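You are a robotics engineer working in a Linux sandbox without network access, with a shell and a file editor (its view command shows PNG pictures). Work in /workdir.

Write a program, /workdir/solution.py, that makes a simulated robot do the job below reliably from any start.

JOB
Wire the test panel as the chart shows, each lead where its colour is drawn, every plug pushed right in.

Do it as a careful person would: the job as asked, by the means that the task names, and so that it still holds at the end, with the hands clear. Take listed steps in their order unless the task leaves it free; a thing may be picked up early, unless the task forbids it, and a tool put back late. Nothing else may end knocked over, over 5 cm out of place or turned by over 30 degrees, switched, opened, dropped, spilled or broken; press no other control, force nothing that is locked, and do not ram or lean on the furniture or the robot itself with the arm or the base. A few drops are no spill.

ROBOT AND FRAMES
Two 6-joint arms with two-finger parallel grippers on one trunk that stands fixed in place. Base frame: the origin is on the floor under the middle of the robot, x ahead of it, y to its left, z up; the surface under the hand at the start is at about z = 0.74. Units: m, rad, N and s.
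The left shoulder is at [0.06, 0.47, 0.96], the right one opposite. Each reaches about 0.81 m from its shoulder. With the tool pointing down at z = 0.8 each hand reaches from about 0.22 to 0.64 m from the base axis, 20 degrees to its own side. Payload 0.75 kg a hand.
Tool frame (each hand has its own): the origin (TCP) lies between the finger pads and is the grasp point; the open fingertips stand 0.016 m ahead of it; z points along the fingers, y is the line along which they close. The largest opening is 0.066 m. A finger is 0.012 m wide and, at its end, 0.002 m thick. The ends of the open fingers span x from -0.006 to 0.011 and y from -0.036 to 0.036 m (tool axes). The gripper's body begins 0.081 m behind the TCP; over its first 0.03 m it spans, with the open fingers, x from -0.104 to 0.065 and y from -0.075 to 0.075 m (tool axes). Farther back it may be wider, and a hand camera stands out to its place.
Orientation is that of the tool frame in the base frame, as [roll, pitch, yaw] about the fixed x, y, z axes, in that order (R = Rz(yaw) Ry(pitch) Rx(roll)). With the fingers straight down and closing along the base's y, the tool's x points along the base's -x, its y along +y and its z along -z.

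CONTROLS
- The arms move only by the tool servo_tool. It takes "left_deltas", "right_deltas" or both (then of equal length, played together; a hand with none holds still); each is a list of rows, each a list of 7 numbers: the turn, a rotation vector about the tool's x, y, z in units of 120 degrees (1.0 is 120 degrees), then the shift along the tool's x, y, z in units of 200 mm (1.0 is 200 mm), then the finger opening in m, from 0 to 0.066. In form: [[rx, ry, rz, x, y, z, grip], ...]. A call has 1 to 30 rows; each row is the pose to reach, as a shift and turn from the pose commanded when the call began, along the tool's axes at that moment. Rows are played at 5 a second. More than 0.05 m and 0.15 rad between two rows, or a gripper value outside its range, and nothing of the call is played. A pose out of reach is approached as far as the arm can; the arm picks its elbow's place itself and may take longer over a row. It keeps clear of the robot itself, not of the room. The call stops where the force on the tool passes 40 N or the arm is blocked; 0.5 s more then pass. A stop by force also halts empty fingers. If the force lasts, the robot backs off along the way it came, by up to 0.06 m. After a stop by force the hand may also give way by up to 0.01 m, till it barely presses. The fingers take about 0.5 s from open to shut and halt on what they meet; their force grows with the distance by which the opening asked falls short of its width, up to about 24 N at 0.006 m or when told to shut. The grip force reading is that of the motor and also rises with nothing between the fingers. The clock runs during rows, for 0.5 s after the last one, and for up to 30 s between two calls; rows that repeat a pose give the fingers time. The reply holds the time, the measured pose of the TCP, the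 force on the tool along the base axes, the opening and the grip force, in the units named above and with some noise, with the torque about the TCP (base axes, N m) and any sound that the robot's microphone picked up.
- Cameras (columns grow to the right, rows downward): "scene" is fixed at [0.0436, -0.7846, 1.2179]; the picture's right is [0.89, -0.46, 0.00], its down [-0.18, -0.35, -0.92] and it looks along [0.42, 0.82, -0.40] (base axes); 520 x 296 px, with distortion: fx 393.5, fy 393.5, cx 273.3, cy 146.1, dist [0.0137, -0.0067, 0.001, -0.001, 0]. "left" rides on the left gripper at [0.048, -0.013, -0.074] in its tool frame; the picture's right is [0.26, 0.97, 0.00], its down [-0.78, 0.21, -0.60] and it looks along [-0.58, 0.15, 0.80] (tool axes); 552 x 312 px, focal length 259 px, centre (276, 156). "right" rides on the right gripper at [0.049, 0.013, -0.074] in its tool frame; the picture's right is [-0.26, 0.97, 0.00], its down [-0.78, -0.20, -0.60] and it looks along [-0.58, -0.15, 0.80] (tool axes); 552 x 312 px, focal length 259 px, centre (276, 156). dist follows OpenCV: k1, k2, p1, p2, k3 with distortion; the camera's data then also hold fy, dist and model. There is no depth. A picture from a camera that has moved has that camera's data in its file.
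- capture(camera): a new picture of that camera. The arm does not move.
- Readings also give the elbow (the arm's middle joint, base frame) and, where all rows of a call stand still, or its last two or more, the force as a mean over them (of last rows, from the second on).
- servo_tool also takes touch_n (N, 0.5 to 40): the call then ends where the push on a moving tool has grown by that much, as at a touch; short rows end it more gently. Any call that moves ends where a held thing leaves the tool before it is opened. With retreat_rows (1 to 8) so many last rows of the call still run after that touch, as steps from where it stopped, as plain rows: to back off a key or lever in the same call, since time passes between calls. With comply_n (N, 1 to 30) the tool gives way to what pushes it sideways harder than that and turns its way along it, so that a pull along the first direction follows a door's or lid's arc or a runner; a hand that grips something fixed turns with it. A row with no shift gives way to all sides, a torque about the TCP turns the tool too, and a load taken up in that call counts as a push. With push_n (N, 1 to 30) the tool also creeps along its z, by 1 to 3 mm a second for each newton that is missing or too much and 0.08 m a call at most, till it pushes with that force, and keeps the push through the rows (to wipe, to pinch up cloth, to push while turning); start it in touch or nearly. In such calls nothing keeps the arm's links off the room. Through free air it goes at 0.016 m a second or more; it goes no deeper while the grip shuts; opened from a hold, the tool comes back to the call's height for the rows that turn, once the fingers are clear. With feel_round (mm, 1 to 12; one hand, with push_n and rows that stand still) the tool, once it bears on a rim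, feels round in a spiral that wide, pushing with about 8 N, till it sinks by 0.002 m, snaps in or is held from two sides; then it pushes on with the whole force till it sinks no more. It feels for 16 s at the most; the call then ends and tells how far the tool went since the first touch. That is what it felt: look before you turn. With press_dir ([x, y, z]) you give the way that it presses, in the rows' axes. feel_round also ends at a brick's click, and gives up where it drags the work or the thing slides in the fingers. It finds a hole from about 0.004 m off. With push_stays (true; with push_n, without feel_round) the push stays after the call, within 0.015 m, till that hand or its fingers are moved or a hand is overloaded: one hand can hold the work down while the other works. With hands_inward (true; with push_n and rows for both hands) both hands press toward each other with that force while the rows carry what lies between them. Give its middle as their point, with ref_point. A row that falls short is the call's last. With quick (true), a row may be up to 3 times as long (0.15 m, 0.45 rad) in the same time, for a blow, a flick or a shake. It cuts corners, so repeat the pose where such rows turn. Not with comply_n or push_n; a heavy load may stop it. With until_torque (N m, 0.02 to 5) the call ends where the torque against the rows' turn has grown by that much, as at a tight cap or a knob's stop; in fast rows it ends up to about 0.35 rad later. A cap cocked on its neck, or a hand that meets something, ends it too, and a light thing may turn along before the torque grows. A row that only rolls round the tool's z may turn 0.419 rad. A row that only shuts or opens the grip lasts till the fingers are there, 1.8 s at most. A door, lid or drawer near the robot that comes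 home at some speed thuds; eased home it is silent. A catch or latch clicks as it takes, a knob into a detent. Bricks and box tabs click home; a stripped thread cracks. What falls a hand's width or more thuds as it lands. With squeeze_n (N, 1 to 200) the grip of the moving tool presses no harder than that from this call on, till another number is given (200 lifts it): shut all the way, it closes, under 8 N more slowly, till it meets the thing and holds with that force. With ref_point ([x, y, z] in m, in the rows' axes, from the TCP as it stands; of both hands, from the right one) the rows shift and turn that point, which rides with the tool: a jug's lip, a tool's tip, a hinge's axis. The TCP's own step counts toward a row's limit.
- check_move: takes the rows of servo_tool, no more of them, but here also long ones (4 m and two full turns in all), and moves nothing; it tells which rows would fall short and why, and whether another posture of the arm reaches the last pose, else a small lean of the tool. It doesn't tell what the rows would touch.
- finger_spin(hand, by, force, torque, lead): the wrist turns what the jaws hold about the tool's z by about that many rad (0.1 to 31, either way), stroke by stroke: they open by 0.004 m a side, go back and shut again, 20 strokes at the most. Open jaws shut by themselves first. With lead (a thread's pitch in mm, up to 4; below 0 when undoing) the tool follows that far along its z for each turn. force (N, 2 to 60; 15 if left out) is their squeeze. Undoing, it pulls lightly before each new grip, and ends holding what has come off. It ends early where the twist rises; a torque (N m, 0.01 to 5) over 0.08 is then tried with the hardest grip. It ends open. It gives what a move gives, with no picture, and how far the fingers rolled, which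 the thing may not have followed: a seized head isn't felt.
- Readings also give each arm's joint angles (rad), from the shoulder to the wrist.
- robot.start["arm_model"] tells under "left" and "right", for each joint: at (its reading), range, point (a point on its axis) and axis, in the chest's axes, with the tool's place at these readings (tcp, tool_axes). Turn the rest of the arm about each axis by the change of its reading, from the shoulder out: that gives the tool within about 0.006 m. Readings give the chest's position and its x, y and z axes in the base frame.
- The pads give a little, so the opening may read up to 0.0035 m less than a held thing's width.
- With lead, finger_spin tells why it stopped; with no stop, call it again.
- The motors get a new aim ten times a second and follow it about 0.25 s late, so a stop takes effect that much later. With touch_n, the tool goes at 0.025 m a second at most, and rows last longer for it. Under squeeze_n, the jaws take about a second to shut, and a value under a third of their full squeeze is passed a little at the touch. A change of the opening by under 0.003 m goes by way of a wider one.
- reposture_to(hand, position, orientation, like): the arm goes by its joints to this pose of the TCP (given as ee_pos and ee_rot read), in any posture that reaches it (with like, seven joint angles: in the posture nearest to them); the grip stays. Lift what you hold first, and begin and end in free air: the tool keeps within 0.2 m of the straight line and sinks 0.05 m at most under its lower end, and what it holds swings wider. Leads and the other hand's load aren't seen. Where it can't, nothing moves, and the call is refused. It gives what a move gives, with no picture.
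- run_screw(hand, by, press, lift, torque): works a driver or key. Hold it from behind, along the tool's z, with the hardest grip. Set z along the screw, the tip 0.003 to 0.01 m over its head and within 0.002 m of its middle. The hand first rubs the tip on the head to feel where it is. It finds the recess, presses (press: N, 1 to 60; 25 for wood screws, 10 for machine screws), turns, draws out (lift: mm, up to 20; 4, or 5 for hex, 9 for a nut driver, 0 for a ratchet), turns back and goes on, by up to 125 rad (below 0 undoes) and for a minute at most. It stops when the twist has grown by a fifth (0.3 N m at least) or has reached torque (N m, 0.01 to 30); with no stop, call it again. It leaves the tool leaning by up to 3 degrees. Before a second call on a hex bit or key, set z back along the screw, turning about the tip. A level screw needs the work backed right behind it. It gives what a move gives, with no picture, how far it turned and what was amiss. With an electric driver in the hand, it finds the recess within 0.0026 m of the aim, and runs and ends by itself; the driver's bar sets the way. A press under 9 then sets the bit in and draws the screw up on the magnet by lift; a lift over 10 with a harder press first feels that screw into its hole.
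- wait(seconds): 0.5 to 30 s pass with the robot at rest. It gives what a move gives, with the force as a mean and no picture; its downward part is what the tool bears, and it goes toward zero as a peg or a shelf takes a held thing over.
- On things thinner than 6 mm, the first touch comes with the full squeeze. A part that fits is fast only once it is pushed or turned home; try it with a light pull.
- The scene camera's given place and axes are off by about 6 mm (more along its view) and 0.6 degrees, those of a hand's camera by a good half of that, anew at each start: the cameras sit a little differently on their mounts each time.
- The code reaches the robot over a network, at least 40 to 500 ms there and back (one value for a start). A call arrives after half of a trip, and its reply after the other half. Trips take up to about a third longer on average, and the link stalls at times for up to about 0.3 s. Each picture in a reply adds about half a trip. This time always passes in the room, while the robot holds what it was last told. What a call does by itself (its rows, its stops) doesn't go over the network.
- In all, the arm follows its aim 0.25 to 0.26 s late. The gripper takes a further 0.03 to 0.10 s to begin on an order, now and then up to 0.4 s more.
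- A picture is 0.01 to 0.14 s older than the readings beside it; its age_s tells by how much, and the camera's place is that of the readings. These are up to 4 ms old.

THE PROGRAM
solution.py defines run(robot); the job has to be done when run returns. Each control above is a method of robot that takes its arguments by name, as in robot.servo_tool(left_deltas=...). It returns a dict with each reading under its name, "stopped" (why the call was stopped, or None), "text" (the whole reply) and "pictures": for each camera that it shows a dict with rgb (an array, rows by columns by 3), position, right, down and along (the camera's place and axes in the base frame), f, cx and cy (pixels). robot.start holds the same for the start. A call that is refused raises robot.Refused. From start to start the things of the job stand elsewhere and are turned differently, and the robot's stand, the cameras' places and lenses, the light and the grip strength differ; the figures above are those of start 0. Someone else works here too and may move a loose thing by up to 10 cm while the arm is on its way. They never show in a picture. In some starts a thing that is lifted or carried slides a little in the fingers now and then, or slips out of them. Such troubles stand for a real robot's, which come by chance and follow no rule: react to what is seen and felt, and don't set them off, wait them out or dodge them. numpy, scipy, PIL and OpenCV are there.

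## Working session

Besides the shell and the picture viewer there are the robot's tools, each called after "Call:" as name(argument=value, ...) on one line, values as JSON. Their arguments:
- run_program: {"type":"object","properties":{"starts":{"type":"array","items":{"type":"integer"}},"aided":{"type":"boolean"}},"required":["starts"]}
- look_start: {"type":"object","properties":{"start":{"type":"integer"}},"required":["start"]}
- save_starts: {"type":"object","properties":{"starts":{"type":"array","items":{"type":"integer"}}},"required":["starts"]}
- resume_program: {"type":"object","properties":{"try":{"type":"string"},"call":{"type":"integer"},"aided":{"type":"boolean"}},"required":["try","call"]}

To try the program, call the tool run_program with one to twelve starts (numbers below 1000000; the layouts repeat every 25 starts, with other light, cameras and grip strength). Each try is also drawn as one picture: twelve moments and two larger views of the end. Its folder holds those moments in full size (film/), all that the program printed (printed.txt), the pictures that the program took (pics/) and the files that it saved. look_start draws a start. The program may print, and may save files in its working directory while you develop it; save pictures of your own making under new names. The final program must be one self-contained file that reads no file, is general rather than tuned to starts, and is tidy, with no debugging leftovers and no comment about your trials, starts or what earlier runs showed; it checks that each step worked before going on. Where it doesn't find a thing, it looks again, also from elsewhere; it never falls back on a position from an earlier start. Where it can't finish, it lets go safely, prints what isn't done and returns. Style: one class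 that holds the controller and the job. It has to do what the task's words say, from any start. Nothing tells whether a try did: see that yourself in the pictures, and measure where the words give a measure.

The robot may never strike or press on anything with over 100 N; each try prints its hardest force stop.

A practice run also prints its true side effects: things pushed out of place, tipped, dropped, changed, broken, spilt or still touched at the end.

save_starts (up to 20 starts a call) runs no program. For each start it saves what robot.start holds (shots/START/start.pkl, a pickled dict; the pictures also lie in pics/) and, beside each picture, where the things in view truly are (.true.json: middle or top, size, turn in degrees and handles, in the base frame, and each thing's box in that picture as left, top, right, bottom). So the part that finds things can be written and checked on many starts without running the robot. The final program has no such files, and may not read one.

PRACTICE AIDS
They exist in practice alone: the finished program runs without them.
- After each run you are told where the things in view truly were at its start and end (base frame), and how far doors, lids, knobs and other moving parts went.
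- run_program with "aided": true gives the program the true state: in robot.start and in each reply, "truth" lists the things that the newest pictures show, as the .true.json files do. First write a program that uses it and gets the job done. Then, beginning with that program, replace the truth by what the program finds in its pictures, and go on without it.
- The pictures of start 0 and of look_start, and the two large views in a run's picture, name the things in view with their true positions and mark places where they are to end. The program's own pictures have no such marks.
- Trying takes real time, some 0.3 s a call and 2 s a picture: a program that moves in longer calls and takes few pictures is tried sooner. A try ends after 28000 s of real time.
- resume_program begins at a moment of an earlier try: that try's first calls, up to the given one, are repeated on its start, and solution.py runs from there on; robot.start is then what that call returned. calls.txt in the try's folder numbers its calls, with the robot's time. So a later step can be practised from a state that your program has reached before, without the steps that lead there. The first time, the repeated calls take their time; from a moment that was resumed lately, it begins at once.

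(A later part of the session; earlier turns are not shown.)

```bash
cd /workdir && sed -n 1010,1400p wiring.py
```

```text
        for plug in sorted(plugs, key=lambda plug: -plug.merit):
            if (np.linalg.norm(plug.middle - taken, axis=1) > 0.009).all() \
                    and all(np.linalg.norm(plug.middle - other.middle) > 0.011 for other in found):
                found.append(plug)
        return found

    def refine_plug(self, views, likes, middle, axis, shift, swing):
        """Searches round a guessed plug, then fits it to the edges."""
        random = np.random.default_rng(0)
        for scale in (1, 0.5):
            middles = middle + scale * shift * random.normal(size=(120, 3)) * (np.arange(120) > 0)[:, None] / 2
            axes = unit(axis + scale * swing * random.normal(size=(120, 3)) * (np.arange(120) > 0)[:, None] / 2)
            best = self.plug_merit(views, likes, middles, axes).mean(axis=0).argmax()
            middle, axis = middles[best], axes[best]
        showing = [view for view in views if not self.hidden(view, middle)] or views
        plug = self.fit_plug(showing, middle - MIDDLE * axis, axis, np.diag([shift] * 3 + [swing] * 3) ** 2)
        plug.merits = self.plug_merit(views, likes, plug.middle[None], plug.axis[None])[:, 0]
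        plug.merit = plug.merits.mean()
        return plug

    def views_of(self, target, hand=None):
        """Yields pictures of a place, each from a direction unlike those before."""
        arm = self.take_turn(hand or ("left" if target[1] > 0 else "right"))
        arm.grip = OPEN
        offset, mounting = self.camera_mount(arm)
        options, sights = [], []
        for azimuth in range(-120, 121, 20):
            for tilt in (-30, -15, 0, 15):
                axes = leaning(azimuth, tilt)
                sight = axes @ mounting @ unit(np.array([0, -0.12, 1]))
                distance = max(0.23, (self.panel[2] + 0.165 - target[2]) / -sight[2])
                position = target - distance * sight - axes @ offset
                q = self.easy_posture(arm, position, axes)
                if q is not None and self.room(position, axes, OPEN)[0] > 0.02:
                    behind = self.behind_panel(target - distance * sight, target - 0.01 * UP)
                    cost = 4 * distance + 2 * behind + 0.3 * self.strain(q)
                    options.append(SimpleNamespace(q=q, sight=sight, cost=cost))
        while options:
            best = min(options, key=lambda option: option.cost + 0.25 * np.abs(option.q - arm.q).max() + sum(
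                4 * max(0.5 - np.linalg.norm(option.sight - sight), 0) for sight in sights))
            options = [option for option in options if option is not best]
            sights.append(best.sight)
            self.travel({arm.name: best.q})
            yield self.look(arm)

    def stations(self):
        """Places on the mat round the panel, the likeliest for a plug first."""
        spots = [(-0.15, 0), (-0.12, 0.22), (0.06, 0.22), (0.06, -0.22), (-0.12, -0.22),
                 (0, 0.07), (0, -0.07), (-0.15, 0.11), (-0.15, -0.11), (-0.03, 0.33), (-0.03, -0.33)]
        heights = [0 if (np.abs(spot) < FACE).all() else -PANEL_HEIGHT for spot in spots]
        return list(self.on_panel(np.c_[spots, heights] + RADIUS * UP))

    def take_stock(self):
        """Notes roughly where each lead lies."""
        merits = {lead.sockets: 0.3 for lead in self.leads}
        for station in self.stations()[:5]:
            views = list(islice(self.views_of(station), 2))
            for lead in self.leads:
                plugs = self.find_plugs(views, lead) if views else []
                self.note("stock", lead.sockets, [(p.middle.round(3).tolist(), float(round(p.merit, 2))) for p in plugs[:3] if p.merit > 0.2])
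                if plugs and plugs[0].merit > merits[lead.sockets]:
                    merits[lead.sockets], lead.place = plugs[0].merit, plugs[0].middle

    def locate(self, lead):
        """Finds a lead's loose plugs where they should be, or else anywhere round the panel."""
        places = self.stations()
        if lead.place is not None:
            places = [lead.place] + sorted(places, key=lambda place: np.linalg.norm(place - lead.place))
        for place in places:
            views = []
            for view in islice(self.views_of(place), 3 if place is lead.place else 2):
                views.append(view)
                if len(views) < 2:
                    continue
                plugs = self.find_plugs(views, lead)
                self.note("found", [(p.middle.round(3).tolist(), p.axis.round(2).tolist(), p.merits.round(2).tolist()) for p in plugs[:3]])
                plugs = [plug for plug in plugs if plug.merit > max(0.4, 0.6 * plugs[0].merit)]
                if plugs:
                    lead.place = plugs[0].middle
                    return plugs[:2], views
        raise Trouble("a plug was not found")

    # ------------------------------------------------------------------- planning

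    def hand_points(self, opening):
        finger = self.skins[0] + [0, opening / 2, 0]
        return np.vstack([finger, finger * [1, -1, 1], self.skins[1]])

    def hand_tree(self, position, axes, opening):
        return cKDTree(position + self.hand_points(opening) @ axes.T)

    def gap(self, tree, position, axes, opening):
        """The distance, up to 0.06 m, of a hand from the points of the other."""
        points = position + self.hand_points(opening)[::2] @ axes.T
        return min(tree.query(points, distance_upper_bound=0.06)[0].min(), 0.06)

    def room(self, position, axes, opening):
        """The hand's room from solid things, and how far it intrudes where cables rise."""
        points = self.hand_points(opening)
        margin = np.interp(points[:, 2], [-0.08, 0.016], [0.003, 0.0])
        points = position + points @ axes.T
        x, y, z = ((points - self.panel[:3]) @ about_z(self.panel[3])).T
        beyond = np.array([np.abs(x) - FACE[0], np.abs(y) - FACE[1], z])
        gaps = [z + PANEL_HEIGHT + 0.001,
                np.linalg.norm(np.maximum(beyond, 0), axis=0) + np.minimum(beyond.max(axis=0), 0),
                np.max([0.9 * (CHART[0] + 0.45 * z - x), np.abs(y) - CHART[1], z - CHART[2]], axis=0)]
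        crowding = 0
        for number in self.seated:
            away = np.hypot(x - SOCKETS[number, 0], y - SOCKETS[number, 1])
            gaps.append(np.hypot(away, np.maximum(z - PLUG + PIN + 0.003, 0)) - RADIUS)
            crowding += np.max(np.clip(1 - away / 0.035, 0, 1) * np.clip((0.085 - z) / 0.04, 0, 1))
        return (np.min(gaps, axis=0) - margin).min(), crowding

    def easy_posture(self, arm, position, axes):
        """The posture for a pose with the wrist bent forward, clear of its limits; or None."""
        return next((q for q in self.postures(arm, position, axes, 0.15) if q[4] > 0.22), None)

    @staticmethod
    def strain(q):
        """A cost for postures near the end of the reach or with a nearly straight wrist."""
        return 3 * max(0.9 - q[2], 0) + 3 * max(0.45 - q[4], 0) + 0.1 * abs(q[3]) + 0.05 * abs(q[5])

    @staticmethod
    def facing(arm, position, tilt, swivel=0):
        """Tool axes with the fingers leaning away from the shoulder, or by a swivel more across."""
        away = position - arm.shoulder
        return leaning(np.degrees(np.arctan2(away[1], away[0])) - arm.side * swivel, tilt)

    @staticmethod
    def grasped(angle, along=MIDDLE):
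        """A plug in the tool frame, its pin turned from the fingers toward the camera by an angle."""
        axis = -np.array([np.sin(np.radians(angle)), 0, np.cos(np.radians(angle))])
        return SimpleNamespace(tip=PINCH - along * axis, axis=axis)

    @staticmethod
    def angle_of(held):
        return np.degrees(np.arctan2(-held.axis[0], -held.axis[2]))

    @staticmethod
    def by_pin(held):
        return (PINCH - held.tip) @ held.axis < PIN - 0.004

    @staticmethod
    def upright(held, azimuth):
        """Tool axes that make a held plug vertical, with the fingers leaning toward an azimuth."""
        ahead = unit(UP - held.axis * held.axis[2])
        return about_z(np.radians(azimuth)) @ np.array([ahead, np.cross(held.axis, ahead), held.axis])

    @staticmethod
    def placed(held, position, axes):
        """A held plug in the base frame."""
        tip, axis = position + axes @ held.tip, axes @ held.axis
        return SimpleNamespace(tip=tip, axis=axis, middle=tip + MIDDLE * axis, rear=tip + PLUG * axis)

    def over(self, held, number, azimuth, height):
        """The pose that holds a plug upright with its tip at a height over a socket."""
        axes = self.upright(held, azimuth)
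        return self.on_panel(SOCKETS[number]) + height * UP - axes @ held.tip, axes

    def way_in(self, arm, held, number, chance=0.0):
        """The cost and azimuth of the best way to put a held plug into a socket."""
        ways = [(np.inf, None)]
        for azimuth in range(-120, 121, 5):
            position, axes = self.over(held, number, azimuth, -PIN)
            low = self.easy_posture(arm, position - 0.008 * UP, axes)
            if low is None or self.easy_posture(arm, position + 0.05 * UP, axes) is None:
                continue
            room, crowding = self.room(position + 0.002 * UP, axes, CLEAR)
            if room > -0.004:
                ways.append((self.strain(low) + 0.7 * crowding + 200 * max(0.002 - room, 0)
                             + abs(azimuth + 35 * arm.side) / 150 + chance * self.random.random(), azimuth))
        return min(ways, key=lambda way: way[0])

    def share_out(self, lead):
        """Decides which hand fills which socket of a lead."""
        costs = {(hand, number): self.way_in(self.arms[hand], self.grasped(HANGING), number)[0]
                 + 6 * max(-self.arms[hand].side * SOCKETS[number, 1] - 0.02, 0) for hand in HANDS for number in lead.sockets}
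        hands = min(product(HANDS, repeat=2), key=lambda hands: 1.5 * (hands[0] == hands[1]) + sum(
            min(costs[pair], 50) for pair in zip(hands, lead.sockets)))
        lead.hands = dict(zip(lead.sockets, hands))
        self.note("share", lead.hands, {k: round(float(v), 1) for k, v in costs.items()})

    def duties(self, arm, lead):
        """The free sockets of a lead that an arm is to fill, the farthest from the robot first."""
        return sorted((number for number, hand in lead.hands.items()
                       if hand == arm.name and number not in self.seated), key=lambda n: -SOCKETS[n, 0])

    def misfit(self, arm, held, lead):
        """The cost of going on with a hold: an arm with no socket to fill must hold the pin."""
        numbers = self.duties(arm, lead)
        if not numbers or self.by_pin(held):
            return 0 if not numbers and self.by_pin(held) else np.inf
        return self.way_in(arm, held, numbers[0])[0]

    def best_grasp(self, plug, choices, tree=None, chance=0.0, slant=0, like=None):
        """The best way to take a plug, among choices of an arm, a hold and a cost."""
        grasps = [SimpleNamespace(cost=np.inf)]
        across = unit(np.cross(plug.axis, [1, 0.02, 0.03] if abs(plug.axis[2]) > 0.7 else UP))
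        for (arm, held, cost), lean, roll in product(choices, {-slant, slant}, np.radians(range(0, 360, 10))):
            axis = unit(held.axis + [0, np.tan(np.radians(lean)), 0])
            along = (PINCH - held.tip) @ held.axis
            opening = CLEAR if self.by_pin(held) else AROUND + 0.006 * bool(slant)
            inner, outer = unit(UP - axis * axis[2]), turn(roll * plug.axis) @ across
            axes = np.array([plug.axis, outer, np.cross(plug.axis, outer)]).T @ [axis, inner, np.cross(axis, inner)]
            position, ahead = plug.tip + along * plug.axis - axes @ PINCH, axes[:, 2]
            retreat = unit(UP - ahead) if tree is None else -ahead
            q = self.easy_posture(arm, position, axes) if ahead[2] < 0.3 else None
            if q is None or self.easy_posture(arm, position + 0.05 * retreat, axes) is None:
                continue
            room, crowding = self.room(position + 0.002 * UP, axes, opening)
            gap = 0.06 if tree is None else self.gap(tree, position - 0.012 * ahead, axes, opening)
            if room > -0.002 and gap > 0.008:
                total = (cost + self.strain(q) + 0.5 * crowding + 500 * max(0.001 - room, 0)
                         + 100 * max(0.02 - gap, 0) + (3 if tree is None else 0.5) * axes[2, 1] ** 2
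                         + chance * self.random.random())
                if tree is not None:
                    total += max(0.3 - ahead[0], 0) + (0 if like is None else 1.5 - np.trace(axes.T @ like) / 2)
                grasps.append(SimpleNamespace(cost=total, arm=arm, plug=plug, axis=axis, along=along, axes=axes,
                                              position=position, retreat=retreat, opening=opening))
        return min(grasps, key=lambda grasp: grasp.cost)

    def lookout(self, arm, number, pose):
        """A posture from which an arm sees a socket from the side while the other, at a pose, fills it."""
        worker, socket = self.other(arm), self.on_panel(SOCKETS[number])
        tree = self.hand_tree(pose[0], pose[1], CLEAR)
        first = unit((socket - pose[0] - pose[1] @ worker.mount[0])[:2])
        offset, mounting = self.camera_mount(arm)
        plugs = self.on_panel(SOCKETS[list(self.seated)])
        options = []
        free = np.array([[-0.42, -0.43, 1], [0.42, -0.43, 1]] if arm.held else [[0, -0.25, 1]])
        for azimuth, tilt, ray, distance in product(range(-130, 131, 10), (10, 20, 30, 40, 50), unit(free),
                                                    (0.2, 0.24, 0.28)):
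            axes = leaning(azimuth, tilt)
            sight = axes @ mounting @ ray
            position = socket - distance * sight - axes @ offset
            q = self.easy_posture(arm, position, axes)
            if q is None or position[2] < socket[2] + 0.075:
                continue
            if arm.held and np.linalg.norm(self.placed(arm.held, position, axes).rear - socket
                                           - (PLUG - PIN) * UP) > SPAN:
                continue
            line = socket + 0.015 * UP - np.linspace(0.02, 0.12, 21)[:, None] * sight
            blocked = (np.linalg.norm((line[:, None] - plugs)[..., :2], axis=2) < 0.012) \
                & (line[:, 2:] < socket[2] + 0.05)
            options.append((self.strain(q) + 2.5 * (first @ unit(sight[:2])) ** 2 + 5 * distance
                            + 0.7 * blocked.any() + 80 * max(0.012 - tree.query(line)[0].min(), 0)
                            + 8 * max(socket[2] + ABOVE - position[2], 0), q, position, axes))
        for _, q, position, axes in sorted(options, key=lambda option: option[0]):
            if self.room(position, axes, arm.grip)[0] > 0.02 and all(
                    self.gap(tree, position - rise * UP, axes, arm.grip) > 0.035 for rise in (0, 0.04, -0.03)):
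                return q
        raise Trouble("there is no room for both hands")

    def within_reach(self, arm, position, axes):
        """The posture for a pose, or for the nearest one toward the shoulder."""
        for share in np.arange(0, 0.6, 0.015):
            q = self.easy_posture(arm, position + share * (arm.shoulder - position) * [1, 1, 0], axes)
            if q is not None:
                return q
        raise Trouble(f"the {arm.name} arm cannot reach {np.round(position, 3)}")

    def shifted(self, arm, q, height, aside=0.0):
        """A posture like a given one, raised to a height and drawn toward the shoulder as need be."""
        position, axes = self.tool_at(arm, q)
        position = np.r_[position[0], position[1] + arm.side * aside, max(position[2], height)]
        for share in np.arange(0, 0.6, 0.015):
            for other in self.postures(arm, position + share * (arm.shoulder - position) * [1, 1, 0], axes, 0.03):
                if other[4] * q[4] > 0 and np.abs(other - q).max() < 2:
                    return other
        return q

    def blend(self, arm, first, last, count):
        """Postures that turn the wrist's joints evenly while the TCP keeps to a straight line."""
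        start, end = self.forward(arm, first)[0], self.forward(arm, last)[0]
        path = []
        for share in np.arange(1, count) / count:
            q = first + share * (last - first)
            for _ in range(3):
                here = self.forward(arm, q)[0]
                jacobian = np.array([self.forward(arm, q + d)[0] - here for d in 1e-4 * np.eye(6)[:3]]).T / 1e-4
                q[:3] += np.linalg.solve(jacobian.T @ jacobian + 0.001 * np.eye(3),
                                         jacobian.T @ (start + share * (end - start) - here))
                q[2] = max(q[2], 0.5)
            path.append(q)
        return path + [last]

    def route(self, stops):
        """Paths through equally many postures for each hand given, which the hands reach together."""
        arms = [self.arms[hand] for hand in stops]
        paths = {hand: [] for hand in stops}
        firsts = [arm.q for arm in arms]
        for lasts in zip(*stops.values()):
            way = max(max(np.abs(b - a).max() / 0.11,
                          np.linalg.norm(self.forward(arm, b)[0] - self.forward(arm, a)[0]) / 0.03)
                      for arm, a, b in zip(arms, firsts, lasts))
            if way > 0.1 or not paths[arms[0].name]:
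                for arm, a, b in zip(arms, firsts, lasts):
                    paths[arm.name] += self.blend(arm, a, b, int(way) + 1)
                firsts = lasts
        return paths

    def clearance(self, paths):
        """The least room that the hands have on paths, from things high up and from each other."""
        least = 0.06
        for k in range(len(next(iter(paths.values())))):
            poses = [(*self.tool_at(arm, paths[arm.name][k] if arm.name in paths else arm.q), arm.grip)
                     for arm in self.arms.values()]
            least = min([least, self.gap(self.hand_tree(*poses[0]), *poses[1]) - 0.01]
                        + [self.room(*pose)[0] for pose in poses if pose[0][2] > self.panel[2] + 0.1])
        return least

    def travel(self, goals, height=ABOVE):
        """Takes hands up, across at a height over the panel's face, and down to postures."""
        tries = []
        for rise, aside in ((0, 0), (0.03, 0), (0, 0.025), (0.03, 0.04), (0.07, 0), (0.12, 0.02)):
            level = self.panel[2] + height + rise
            paths = self.route({hand: [self.shifted(self.arms[hand], q, level, aside)
                                       for q in (self.arms[hand].q, goal)] + [goal]
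                                for hand, goal in goals.items()})
            tries.append((self.clearance(paths), paths))
            if tries[-1][0] > 0.012:
                break
        for hand in goals:
            self.arms[hand].drift = np.zeros(6)
        self.follow(max(tries, key=lambda trial: trial[0])[1])

    # ------------------------------------------------------------------- grasping

    def holds(self, arm):
        """Tells by the fingers' opening whether an arm still has its plug."""
        if arm.held:
            low, high = (0.0015, 0.006) if self.by_pin(arm.held) else (0.007, 0.0135)
            if not low < self.reply[arm.name + "_width"] < high:
                arm.held = None
        return arm.held is not None

    def fit_hold(self, view, held, swing, slide, depth):
        """The hold that best fits a picture, among those swung, slid and set deeper from a given one."""
        shares = np.array(list(product(*(np.linspace(-1, 1, count) for count in (7, 25, 5)))))
        angles = np.radians(self.angle_of(held) + swing * shares[:, 0])
        axes = -np.c_[np.sin(angles), 0 * angles, np.cos(angles)]
        along = (PINCH - held.tip) @ held.axis
        tips = (held.tip + along * held.axis + (slide * shares[:, 1:2] - along) * axes
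                + depth * shares[:, 2:] * np.cross(axes, [0, 1, 0]))
        local = self.hand_view(view)
        best = (self.outline_score(local, tips, axes, 1.0) - 0.02 * np.abs(shares).sum(axis=1)).argmax()
        return self.fit_plug([local], tips[best], axes[best],
                             np.diag([0.001, 0.0004, 0.001, 0.035, 0.015, 0.035]) ** 2)

    def check_hold(self, arm, view, doubt=False):
        """Measures how the plug sits between the fingers, if it is in doubt or has shifted."""
        if not self.holds(arm):
            raise Trouble("a plug is not between the fingers")
        held, local = arm.held, self.hand_view(view)
        if self.by_pin(held):
            return
        fits = [self.fit_hold(view, held, 2, 0.001, 0.0005), self.fit_hold(view, held, 9, 0.006, 0.002)]
        fits += [self.fit_hold(view, self.grasped(angle), 12, 0.014, 0.004) for angle in (15, 40, 65, 90, 115)]
        fit = fits[np.argmax([fit.support[0] for fit in fits] - np.r_[0, 0.03, [0.07] * 5])]
        marks = np.array([[0], [PIN], [BARREL]])
        shift = np.abs(self.project(local, fit.tip + marks * fit.axis)
                       - self.project(local, held.tip + marks * held.axis))[:, 1].max()
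        self.note("hold", arm.name, 1000 * fit.tip, self.angle_of(fit), fit.support, "was", 1000 * held.tip, self.angle_of(held), fits[0].support, shift)
        if fit.support[0] > 0.2 and (doubt or shift > 3):
            arm.held = fit

    def sight_again(self, plug, lead, views):
        """Finds a plug again in the first of some pictures; the others help if it has not moved."""
        view, likes = views[0], [self.likeness(view, lead) for view in views]
        seen = self.refine_plug(views, likes, plug.middle, plug.axis, 0.004, 0.06)
        seen = self.fit_plug([view], seen.tip, seen.axis, np.diag([0.002] * 3 + [0.03] * 3) ** 2)
        seen.merit = self.plug_merit([view], likes, seen.middle[None], seen.axis[None])[0, 0]
        sight = unit(seen.middle - view.position)
        if seen.support[0] < 0.55:
            moved = max((self.refine_plug([view], likes[:1], seen.middle + way * sight, seen.axis, 0.006, 0.08)
                         for way in (-0.008, 0, 0.008, 0.016, 0.024)), key=lambda other: other.merit)
            if moved.merit > seen.merit + 0.08:
                seen = moved
        if seen.merit < 0.25:
            raise Trouble("a plug is not where it was seen")
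        rise = self.panel[2] - PANEL_HEIGHT + RADIUS - seen.middle[2]
        if abs(rise) < 0.003 and abs(seen.axis[2]) < 0.15:
            seen.middle, seen.axis = seen.middle + sight * rise / sight[2], unit(seen.axis * [1, 1, 0])
            seen.tip = seen.middle - MIDDLE * seen.axis
        return seen

    def take(self, grasp, lead, views):
        """Grasps a plug from a few centimetres off, looking at it again on the way."""
        arm, axes, plug = grasp.arm, grasp.axes, grasp.plug
        lying = grasp.position[2] < self.panel[2] + 0.02
        for distance, tolerance in ((0.015, 0), (0, 0), (0, 0.002), (0, 0.003), (0, 0.004)):
```

```bash
cd /workdir && sed -n 1400,1745p wiring.py; cat dev/job.py; cat dev/harness.py; cat mk.py
```

```text
        for distance, tolerance in ((0.015, 0), (0, 0), (0, 0.002), (0, 0.003), (0, 0.004)):
            before = plug
            plug, views = self.sight_again(plug, lead, [self.look(arm)] + views), []
            pinch = plug.tip + grasp.along * plug.axis
            turned = turn(np.cross(axes @ grasp.axis, plug.axis)) @ axes
            if distance and self.easy_posture(arm, pinch - turned @ PINCH, turned) is not None and self.room(
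                    pinch - turned @ PINCH + 0.002 * UP, turned, grasp.opening)[0] > 0.0005:
                axes = turned
            goal = pinch - axes @ PINCH
            goal[2] += max(0, self.panel[2] - PANEL_HEIGHT + 0.0003 - (goal + axes @ (FINGER[2] * [1, 0, 1]))[2])
            position, now = self.tool(arm)
            miss = now.T @ (goal + axes @ PINCH - position) - PINCH
            self.note("plug", plug.middle, plug.axis, plug.support, plug.merit, 1000 * (plug.middle - before.middle), "miss", 1000 * miss)
            if np.linalg.norm(miss * [1, 0.4, 1]) < tolerance * (1 + 0.8 * lying):
                break
            self.line(arm, goal + distance * grasp.retreat, axes, speed=0.05,
                      push=0 if lying and not distance else None)
        else:
            raise Trouble("the fingers did not get round a plug")
        self.note("width", self.set_grip(arm, 0.0))
        axis = unit(now.T @ plug.axis * [1, 0, 1])
        arm.held = SimpleNamespace(tip=now.T @ (pinch - position) * [1, 0, 1] - grasp.along * axis, axis=axis)
        if not self.holds(arm):
            raise Trouble("the fingers missed a plug")

    def let_go(self, arm):
        """Relaxes the arm, opens the fingers a little and draws them back."""
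        self.line(arm, self.tool(arm)[0] + 0.001 * UP, push=0)
        self.set_grip(arm, CLEAR)
        arm.held = None
        position, axes = self.tool(arm)
        self.line(arm, position + 0.045 * unit(0.4 * UP - axes[:, 2]), speed=0.08)

    def pick_up(self, lead):
        """Takes a lead that lies loose by one of its plugs."""
        plugs, views = self.locate(lead)
        choices = [(arm, held, min(self.misfit(arm, held, lead), 4) + abs(self.angle_of(held) - 45) / 100)
                   for arm in self.arms.values() for held in map(self.grasped, (38, 45, 52, 65, 78, 90, 105))]
        grasp = min((self.best_grasp(plug, choices, chance=0.5 * lead.mishaps) for plug in plugs),
                    key=lambda grasp: grasp.cost)
        if grasp.cost == np.inf:
            raise Trouble("a lead lies where no hand can take it")
        self.note("pick", lead.sockets, grasp.arm.name, grasp.cost, self.angle_of(grasp), grasp.axes[:, 2])
        arm = self.take_turn(grasp.arm.name)
        arm.grip = grasp.opening
        self.travel({arm.name: self.easy_posture(arm, grasp.position + 0.05 * grasp.retreat, grasp.axes)})
        self.take(grasp, lead, views)
        self.line(arm, self.tool(arm)[0] + 0.03 * UP)
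        self.check_hold(arm, self.look(arm), True)

    def meeting_place(self):
        """Where a plug is held out for a hand to take: over the panel's front edge, in reach of both."""
        return np.array([np.clip(self.panel[0] - FACE[0], 0.34, 0.38), 0, self.panel[2] + 0.14])

    def held_at(self, arm, position, tilt):
        """A posture at a place with the fingers leaning away from the shoulder, by about a tilt."""
        for change in (0, -8, -16, -24, -32):
            q = self.easy_posture(arm, position, self.facing(arm, position, tilt + change))
            if q is not None:
                return q
        return self.within_reach(arm, position, self.facing(arm, position, 30))

    def beside(self, arm):
        """A posture next to the meeting place."""
        return self.held_at(arm, self.meeting_place() + [0, 0.07 * arm.side, 0.03], 45)

    def come_level(self):
        """Brings hands that are one over the other side by side, keeping the lead between them slack."""
        low, high = sorted(self.arms.values(), key=lambda arm: self.tool(arm)[0][2])
        (bottom, _), (top, axes) = self.tool(low), self.tool(high)
        if top[2] < bottom[2] + 0.15:
            return
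        tries = []
        for aside, drop in ((0.045, 0.045), (0.06, 0.05), (0.045, 0.03), (0.07, 0.06)):
            position = top + [0, aside * high.side, -drop]
            tries.append(self.route({high.name: [self.posture(high, position, axes), self.beside(high)],
                                     low.name: [self.shifted(low, low.q, 0, aside), self.beside(low)]}))
        self.follow(max(tries, key=lambda paths: min(self.clearance(paths), 0.01)))

    def hang(self, arm):
        """Lifts a lead by one plug till the other hangs at the meeting place."""
        other, place = self.other(arm), self.meeting_place()
        position = place + [-0.02, -0.01 * arm.side, 0.245]
        top = self.held_at(arm, position, 55)
        top[5] = 0.6
        if other.held:
            self.come_level()
            self.travel({each.name: self.beside(each) for each in (arm, other)})
            self.follow(self.route({
                arm.name: [self.shifted(arm, arm.q, place[2] + 0.19), top],
                other.name: [self.shifted(other, other.q, 0), self.held_at(other, place + 0.015 * UP, 45)]}))
            self.let_go(other)
        else:
            if other.side * self.tool(other)[0][1] < 0.15:
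                self.park(other)
            here = self.tool(arm)[0]
            high = np.r_[min(here[0], 0.45), here[1], position[2]]
            turned = self.held_at(arm, high, 55)
            turned[5] = top[5]
            self.follow(self.route({arm.name: [self.shifted(arm, arm.q, self.panel[2] + ABOVE), turned, top]}))
        return SimpleNamespace(tip=place - MIDDLE * UP, middle=place, axis=UP)

    def hold_out(self, arm, lead):
        """Holds a plug by its pin where the other hand can best take it."""
        taker, place = self.other(arm), self.meeting_place()
        anchor = self.on_panel(SOCKETS[next(n for n in lead.sockets if n in self.seated)]) + (PLUG - PIN) * UP
        way = np.linalg.norm((place - anchor)[:2])
        place = place + (anchor - place) * [1, 1, 0] * max(1 - 0.13 / way, 0)
        options = []
        for tilt, swivel in product((45, 60, 75, 90), (-40, -20, 0, 20, 40, 60)):
            axes = self.facing(arm, place, tilt, swivel)
            position = place - axes @ (arm.held.tip + MIDDLE * arm.held.axis)
            q = self.easy_posture(arm, position, axes)
            if q is not None and self.room(position, axes, 0)[0] > 0.02:
                plug = self.placed(arm.held, position, axes)
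                grasp = self.best_grasp(plug, self.wanted(taker, lead, (40,)), self.hand_tree(position, axes, 0.004))
                options.append((self.strain(q) + min(grasp.cost, 50) + 0.3 * lead.mishaps * self.random.random(),
                                q, plug))
        if not options:
            raise Trouble("there is no place to hand a plug over")
        _, q, plug = min(options, key=lambda option: option[0])
        self.travel({arm.name: q, taker.name: self.shifted(taker, self.beside(taker), 0, max(
            taker.side * place[1], 0) + 0.08)})
        return plug

    def wanted(self, arm, lead, angles):
        """The holds that an arm can go on with, as choices for a grasp."""
        holds = [self.grasped(angle) for angle in angles] if self.duties(arm, lead) \
            else [self.grasped(85, PIN_HOLD)]
        return [(arm, held, min(self.misfit(arm, held, lead), 10)) for held in holds]

    def views_near(self, grasp, tree):
        """Yields pictures of a plug in the air, taken a little way back from a planned grasp."""
        arm, target = grasp.arm, grasp.plug.middle
        offset, mounting = self.camera_mount(arm)
        wanted = unit(target - grasp.position - grasp.axes @ offset)
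        options, sights = [], []
        for azimuth, tilt in product(range(-130, 131, 10), (15, 30, 45)):
            axes = leaning(azimuth, tilt)
            sight = axes @ mounting @ unit(np.array([0, -0.15, 1]))
            position = target - 0.2 * sight - axes @ offset
            q = self.easy_posture(arm, position, axes)
            if q is not None and self.room(position, axes, OPEN)[0] > 0.03 \
                    and self.gap(tree, position, axes, OPEN) > 0.025:
                options.append((np.linalg.norm(sight - wanted) + 0.5 * self.strain(q) - tilt / 100, q, sight))
        arm.grip = OPEN
        for _, q, sight in sorted(options, key=lambda option: option[0]):
            if all(np.linalg.norm(sight - other) > 0.27 for other in sights):
                self.travel({arm.name: q}, 0 if sights else ABOVE)
                sights.append(sight)
                yield self.look(arm)

    def take_from(self, holder, lead, expected, angles):
        """Has the other hand find and take a plug that an arm holds out or lets hang."""
        arm = self.other(holder)
        choices = self.wanted(arm, lead, angles)
        tree = self.hand_tree(*self.tool(holder), self.reply[holder.name + "_width"])
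        slant = SLANT if angles == (HANGING,) and self.duties(arm, lead) else 0
        grasp = self.best_grasp(expected, choices, tree, 0.3 * lead.mishaps, slant)
        if grasp.cost == np.inf:
            raise Trouble("a plug cannot be handed over")
        views = []
        for view, merit in zip(self.views_near(grasp, tree), (None, 0.55, 0.4, 0.3)):
            views.append(view)
            plugs = merit and [plug for plug in self.find_plugs(views, lead, expected.middle)
                               if plug.merit > merit and plug.axis @ expected.axis > 0.5]
            self.note("in air", [(p.middle.round(3).tolist(), p.axis.round(2).tolist(), p.merits.round(2).tolist()) for p in (plugs or [])[:2]])
            if plugs:
                break
        else:
            raise Trouble("a plug was not seen in the air")
        grasp = self.best_grasp(plugs[0], choices, tree, 0.1 * lead.mishaps, slant, grasp.axes)
        if grasp.cost == np.inf:
            raise Trouble("a plug cannot be handed over")
        self.note("air grasp", arm.name, grasp.cost, self.angle_of(grasp), grasp.axes[:, 2])
        arm.grip, arm.drift = grasp.opening, np.zeros(6)
        stops = [self.easy_posture(arm, grasp.position + back * grasp.retreat, grasp.axes) for back in (0.1, 0.075, 0.05)]
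        self.follow(self.route({arm.name: [q for q in stops if q is not None] or [arm.q]}))
        self.take(grasp, lead, views)
        self.check_hold(arm, self.look(arm), True)

    def unplug(self, lead, number):
        """Pulls a plug out again, so as to get at the other end of its lead."""
        arm, held = self.take_turn(lead.hands[number]), self.grasped(45)
        del self.seated[number]
        try:
            azimuth = self.way_in(arm, held, number, 0.2 * lead.mishaps)[1]
            arm.grip = CLEAR
            position, axes = self.over(held, number, azimuth, -PIN)
            self.travel({arm.name: self.within_reach(arm, position + 0.045 * unit(0.4 * UP - axes[:, 2]), axes)})
            for back in (0.015, 0, 0):
                self.look(arm)
                self.line(arm, position - back * axes[:, 2], axes, speed=0.05)
            self.set_grip(arm, 0.0)
            arm.held = held
            self.check_hold(arm, self.look(arm), True)
            for pull in (6, 12):
                self.line(arm, self.tool(arm)[0] + 0.022 * UP, speed=0.03, push=-pull)
                if self.tool(arm)[0][2] > position[2] + PIN:
                    return self.check_hold(arm, self.look(arm), True)
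            raise Trouble("a plug did not come out")
        except Trouble:
            self.seated[number] = lead
            self.let_go(arm)
            raise

    # ------------------------------------------------------------------ inserting

    def measure_hold(self, arm):
        """Measures how the plug sits between the fingers with both cameras."""
        views = [self.look(arm), self.look(self.other(arm))]
        self.check_hold(arm, views[0])
        if self.holds(views[1].arm):
            self.check_hold(views[1].arm, views[1])
        if not all(view.fixed for view in views):
            return self.note("no stereo", [view.fixed for view in views])
        position, axes = self.tool(arm)
        plug = self.placed(arm.held, position, axes)
        for _ in range(2):
            plug = self.fit_plug(views, plug.tip, plug.axis, np.diag([0.002] * 3 + [0.06] * 3) ** 2)
        held = SimpleNamespace(tip=axes.T @ (plug.tip - position), axis=axes.T @ plug.axis)
        self.note("stereo", 1000 * held.tip, self.angle_of(held), plug.support, "moved", 1000 * (held.tip - arm.held.tip))
        if plug.support.min() > 0.12:
            arm.held = held

    def tip_from(self, arm, number):
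        return self.placed(arm.held, *self.tool(arm)).tip - self.on_panel(SOCKETS[number])

    def dip(self, arm, number, azimuth, offset):
        """Lines the pin up with a socket and lowers it by the shoulder alone; tells if it went in."""
        slope = self.jacobian(arm, arm.q, arm.held.tip)[:3, 1]
        height = self.tip_from(arm, number)[2]
        for tolerance in np.linspace(0.0005, 0.0012, 12):
            height = 0.009 if height < 0.0025 else min(height - 0.001, 0.007)
            position, axes = self.over(arm.held, number, azimuth, 0)
            self.line(arm, position + offset + slope * height / slope[2], axes, speed=0.05)
            tip = self.tip_from(arm, number)
            height, miss = tip[2], np.linalg.norm(tip - offset - slope * tip[2] / slope[2])
            if miss < tolerance and height < 0.0085:
                break
        self.note("hover", 1000 * tip, 1000 * miss, 1000 * tolerance)
        change = np.array([0, -(height + 0.0055) / slope[2], 0, 0, 0, 0])
        self.follow({arm.name: [arm.q + share * change for share in (0.33, 0.66, 1)]}, hold=2, push=0)
        self.note("dip", 1000 * self.tip_from(arm, number), self.reply[arm.name + "_ft_force"])
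        return self.tip_from(arm, number)[2] < -0.0027

    def push_home(self, arm, number, azimuth):
        """Pushes a plug whose pin is in the socket's mouth; tells if it snapped in."""
        snaps = self.snaps
        for depth, push in ((0.011, 0), (0.014, 3), (0.016, 7), (0.016, 11), (0.016, 14)):
            self.line(arm, *self.over(arm.held, number, azimuth, -depth), speed=0.02, push=push)
            if self.snaps == snaps and push < 10:
                self.check_hold(arm, self.look(arm))
            tip = self.tip_from(arm, number)
            self.note("push", push, 1000 * tip, self.reply[arm.name + "_ft_force"])
            if tip[2] > -0.005 or np.linalg.norm(tip[:2]) > 0.004 or (self.snaps > snaps and push > 10):
                break
        return self.snaps > snaps

    def insert(self, arm, lead, number):
        """Guides the held plug into a socket, with the other hand's camera looking on, and lets go."""
        other = self.other(arm)
        azimuth = self.way_in(arm, arm.held, number, 0.2 * lead.mishaps)[1]
        if not other.held:
            other.grip = OPEN
        goals = {arm.name: self.within_reach(arm, *self.over(arm.held, number, azimuth, 0.03)),
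                 other.name: self.lookout(other, number, self.over(arm.held, number, azimuth, 0))}
        self.note("insert", number, arm.name, azimuth)
        self.come_level()
        self.travel(goals)
        planned = arm.held
        self.check_hold(arm, self.look(arm), True)
        for attempt in range(8):
            if abs(self.angle_of(arm.held) - self.angle_of(planned)) > 5 \
                    and self.room(*self.over(arm.held, number, azimuth, -PIN), CLEAR)[0] < -0.006:
                raise Trouble("a plug has swung in the fingers")
            self.line(arm, *self.over(arm.held, number, azimuth, 0.012), speed=0.06, push=0 if attempt else None)
            self.measure_hold(arm)
            offset = 0.0009 * (attempt > 2) * np.array([np.cos(2.4 * attempt), np.sin(2.4 * attempt), 0])
            if self.dip(arm, number, azimuth, offset) and self.push_home(arm, number, azimuth):
                self.seated[number] = lead
                return self.let_go(arm)
            self.line(arm, self.tool(arm)[0] + (0.008 - self.tip_from(arm, number)[2]) * UP, speed=0.05, push=0)
        lead.regrasp = arm.name
        raise Trouble("a plug did not go into its socket")

    # ------------------------------------------------------------------------ job

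    def advance(self, lead):
        """Does the next step toward connecting a lead."""
        done = [number for number in lead.sockets if number in self.seated]
        holders = [arm for arm in self.arms.values() if self.holds(arm)]
        unfit = [arm for arm in holders
                 if lead.regrasp == arm.name or self.misfit(arm, arm.held, lead) == np.inf]
        lead.regrasp = None
        if not holders:
            self.unplug(lead, done[0]) if done else self.pick_up(lead)
        elif done and len(holders) == 2:
            self.let_go((unfit + [arm for arm in holders if self.by_pin(arm.held)] + holders)[0])
        elif done and (unfit or self.by_pin(holders[0].held)):
            giver = holders[0]
            self.take_from(giver, lead, self.hold_out(giver, lead), (30, 40, 48))
            self.let_go(giver)
        elif not done and (unfit or len(holders) == 1):
            holder = holders[0] if len(holders) == 1 else self.other(unfit[0])
            self.take_from(holder, lead, self.hang(holder), (HANGING,))
        else:
            number, arm = min(((number, arm) for arm in holders for number in self.duties(arm, lead)),
                              key=lambda pair: -SOCKETS[pair[0], 0])
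            self.insert(arm, lead, number)

    def recover(self):
        """Opens the hands that hold nothing and lifts those that are low."""
        for arm in self.arms.values():
            try:
                if not self.holds(arm) and arm.grip < CLEAR:
                    self.set_grip(arm, CLEAR)
                position, axes = self.tool(arm)
                if position[2] < self.panel[2] + 0.06 or not arm.held:
                    self.line(arm, position + 0.04 * unit(UP - 0.5 * axes[:, 2] * (not arm.held)), push=0)
            except Trouble as trouble:
                self.note(trouble)

    def connect(self, lead):
        """Seats both plugs of a lead, taking up the work again after a mishap."""
        self.share_out(lead)
        lead.mishaps, lead.regrasp = 0, None
        for _ in range(30):
            if all(number in self.seated for number in lead.sockets) or lead.mishaps > 8:
                return
            try:
                self.advance(lead)
            except Trouble as trouble:
                self.note("TROUBLE", trouble)
                lead.mishaps += 1
                self.recover()
            self.mark(lead.sockets)

    def order(self, lead):
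        """Sorts leads from the far row to the near one, short ones first, and those in front before those aside."""
        first, second = SOCKETS[list(lead.sockets)]
        return (-max(first[0], second[0]), round(np.linalg.norm(first - second), 1),
                1 if lead.place is None else abs(lead.place[1] - self.panel[1]))
LEADS = 9; MAXT = 3
def experiment(d):
    if d.panel is None:
        d.survey(); d.read_chart(); d.take_stock(); d.leads.sort(key=d.order)
        d.note('PLACES', [(l.sockets, None if l.place is None else l.place.round(3).tolist()) for l in d.leads]); d.mark('stock')
    try:
        for lead in [l for l in d.leads if not all(n in d.seated for n in l.sockets)][:LEADS]:
            d.connect(lead); d.snap('scene'); d.save()
        for a in d.arms.values(): d.park(a)
    finally:
        print('SEATED', sorted(d.seated), 'troubles', getattr(d, 'troubles', 0))

# ---- development harness
import pickle, time, base64, zlib, traceback, copy
np.set_printoptions(precision=4, suppress=True, linewidth=220)
def _fmt(w):
    if isinstance(w, (float, np.floating)): return '%.4g' % w
    if isinstance(w, np.ndarray) and w.dtype.kind == 'f': return '[' + ' '.join('%.4g' % round(v, 4 if np.abs(w).max() < 1.5 else 1) for v in w.ravel()) + ']'
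    return str(w)
class Abort(Exception): pass
class Dev(Wiring):
    def __init__(s, robot):
        s.log = []; s.meta = {}; s.ncall = 0; s.t0 = time.time(); s.states = {}
        if 'left' in robot.start['pictures'] and 'right' in robot.start['pictures'] and 'arm_model' in robot.start: super().__init__(robot)
        else: s.robot, s.reply = robot, robot.start
    quiet = False
    def note(s, *w, **k):
        if s.quiet or (w and isinstance(w[0], str) and w[0] in globals().get('MUTE', ())): return
        line = ' '.join(['%4d %5.0f %5.0f' % (s.ncall, s.reply['t'], time.time()-s.t0)] + [_fmt(x) for x in w])
        if getattr(s.robot, 'offline', False) is True: print(line)
        else:
            with open('notes.txt', 'a') as f: print(line, file=f)
        if w and isinstance(w[0], str) and w[0] == 'TROUBLE':
            s.troubles = getattr(s, 'troubles', 0) + 1
            if globals().get('MAXT'):
                s.snap('scene', 'left', 'right')
                if s.troubles >= MAXT: raise Abort()
    def call(s, name, **a):
        s.ncall += 1
        try:
            r = super().call(name, **a)
        except s.robot.Refused as e:
            s.log.append((name, a, e.args)); s.note('REFUSED', name, e); raise
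        c = dict(r); c['pictures'] = {k: {**p, 'rgb': cv2.imencode('.png', np.ascontiguousarray(p['rgb'][..., ::-1]))[1].tobytes()} for k, p in r.get('pictures', {}).items()}
        s.log.append((name, a, c))
        x = [l for l in r['text'].split('\n')[1:] if not any(k in l for k in ('_ee_', '_ft_', '_torque', '_width', 'gripper_force', 'joint angles', 'elbow', 'chest', 'joints allow', 'mean force', 'stops so far', 'truth'))]
        if x: s.note('REPLY', ' | '.join(x)[:260])
        return r
    def look(s, arm, *a, **k):
        v = super().look(arm, *a, **k)
        s.meta[s.ncall] = {k: copy.deepcopy(x) for k, x in vars(v).items() if k not in ('rgb', 'grey', 'smooth', 'fingers', 'misfit')}; v.number = s.ncall
        return v
    def state(s):
        return {k: v for k, v in vars(s).items() if k not in ('robot', 'log', 'meta', 'states', 't0') and not callable(v)}
    def mark(s, name=None):
        s.states[s.ncall] = zlib.compress(pickle.dumps({**s.state(), 'reply': {**s.reply, 'pictures': {}}})); s.note('MARK', name)
    def load(s, blob):
        vars(s).update(pickle.loads(zlib.decompress(base64.b64decode(blob))))
        s.troubles = 0
        if not hasattr(s, 'random'): s.random = np.random.default_rng(0)
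        for a in s.arms.values():
            if not hasattr(a, 'lead'): a.lead = LEAD.copy(); a.lead_spread = np.diag(LEAD_SPREAD**2)
    def save(s):
        if getattr(s.robot, 'offline', False) is not True:
            pickle.dump(dict(start=s.robot.start, log=s.log, states=s.states, meta=s.meta, first=s.ncall-len(s.log), blob=globals().get('BLOB')), open('log.pkl', 'wb'))
    def where(s, arm, tag=''):
        p, R = s.tool(arm); s.note(tag, arm.name, 'tool', p, 'z', R[:, 2], 'q', arm.q.round(2), 'F', s.reply[arm.name+'_ft_force'], 'w', s.reply[arm.name+'_width'])
    def snap(s, *cams):
        for c in cams: s.call('capture', camera=c)
def run(robot):
    d = Dev(robot)
    if globals().get('BLOB'): d.load(BLOB)
    try:
        experiment(d)
    except Abort: print('aborted')
    finally:
        d.save()

cv2.setNumThreads(1)
"""mk.py experiment [run call]: builds solution.py for development"""
import sys, pickle, base64
s=open('wiring.py').read()+open('dev/harness.py').read()+open('dev/lib1.py').read()+open(f'dev/{sys.argv[1]}.py').read()
if len(sys.argv)>2:
    d=pickle.load(open(f'runs/{sys.argv[2]}/log.pkl','rb')); print(sorted(d['states']))
    s+='\nBLOB = %r\n'%base64.b64encode(d['states'][int(sys.argv[3])]).decode()
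open('solution.py','w').write(s)
```

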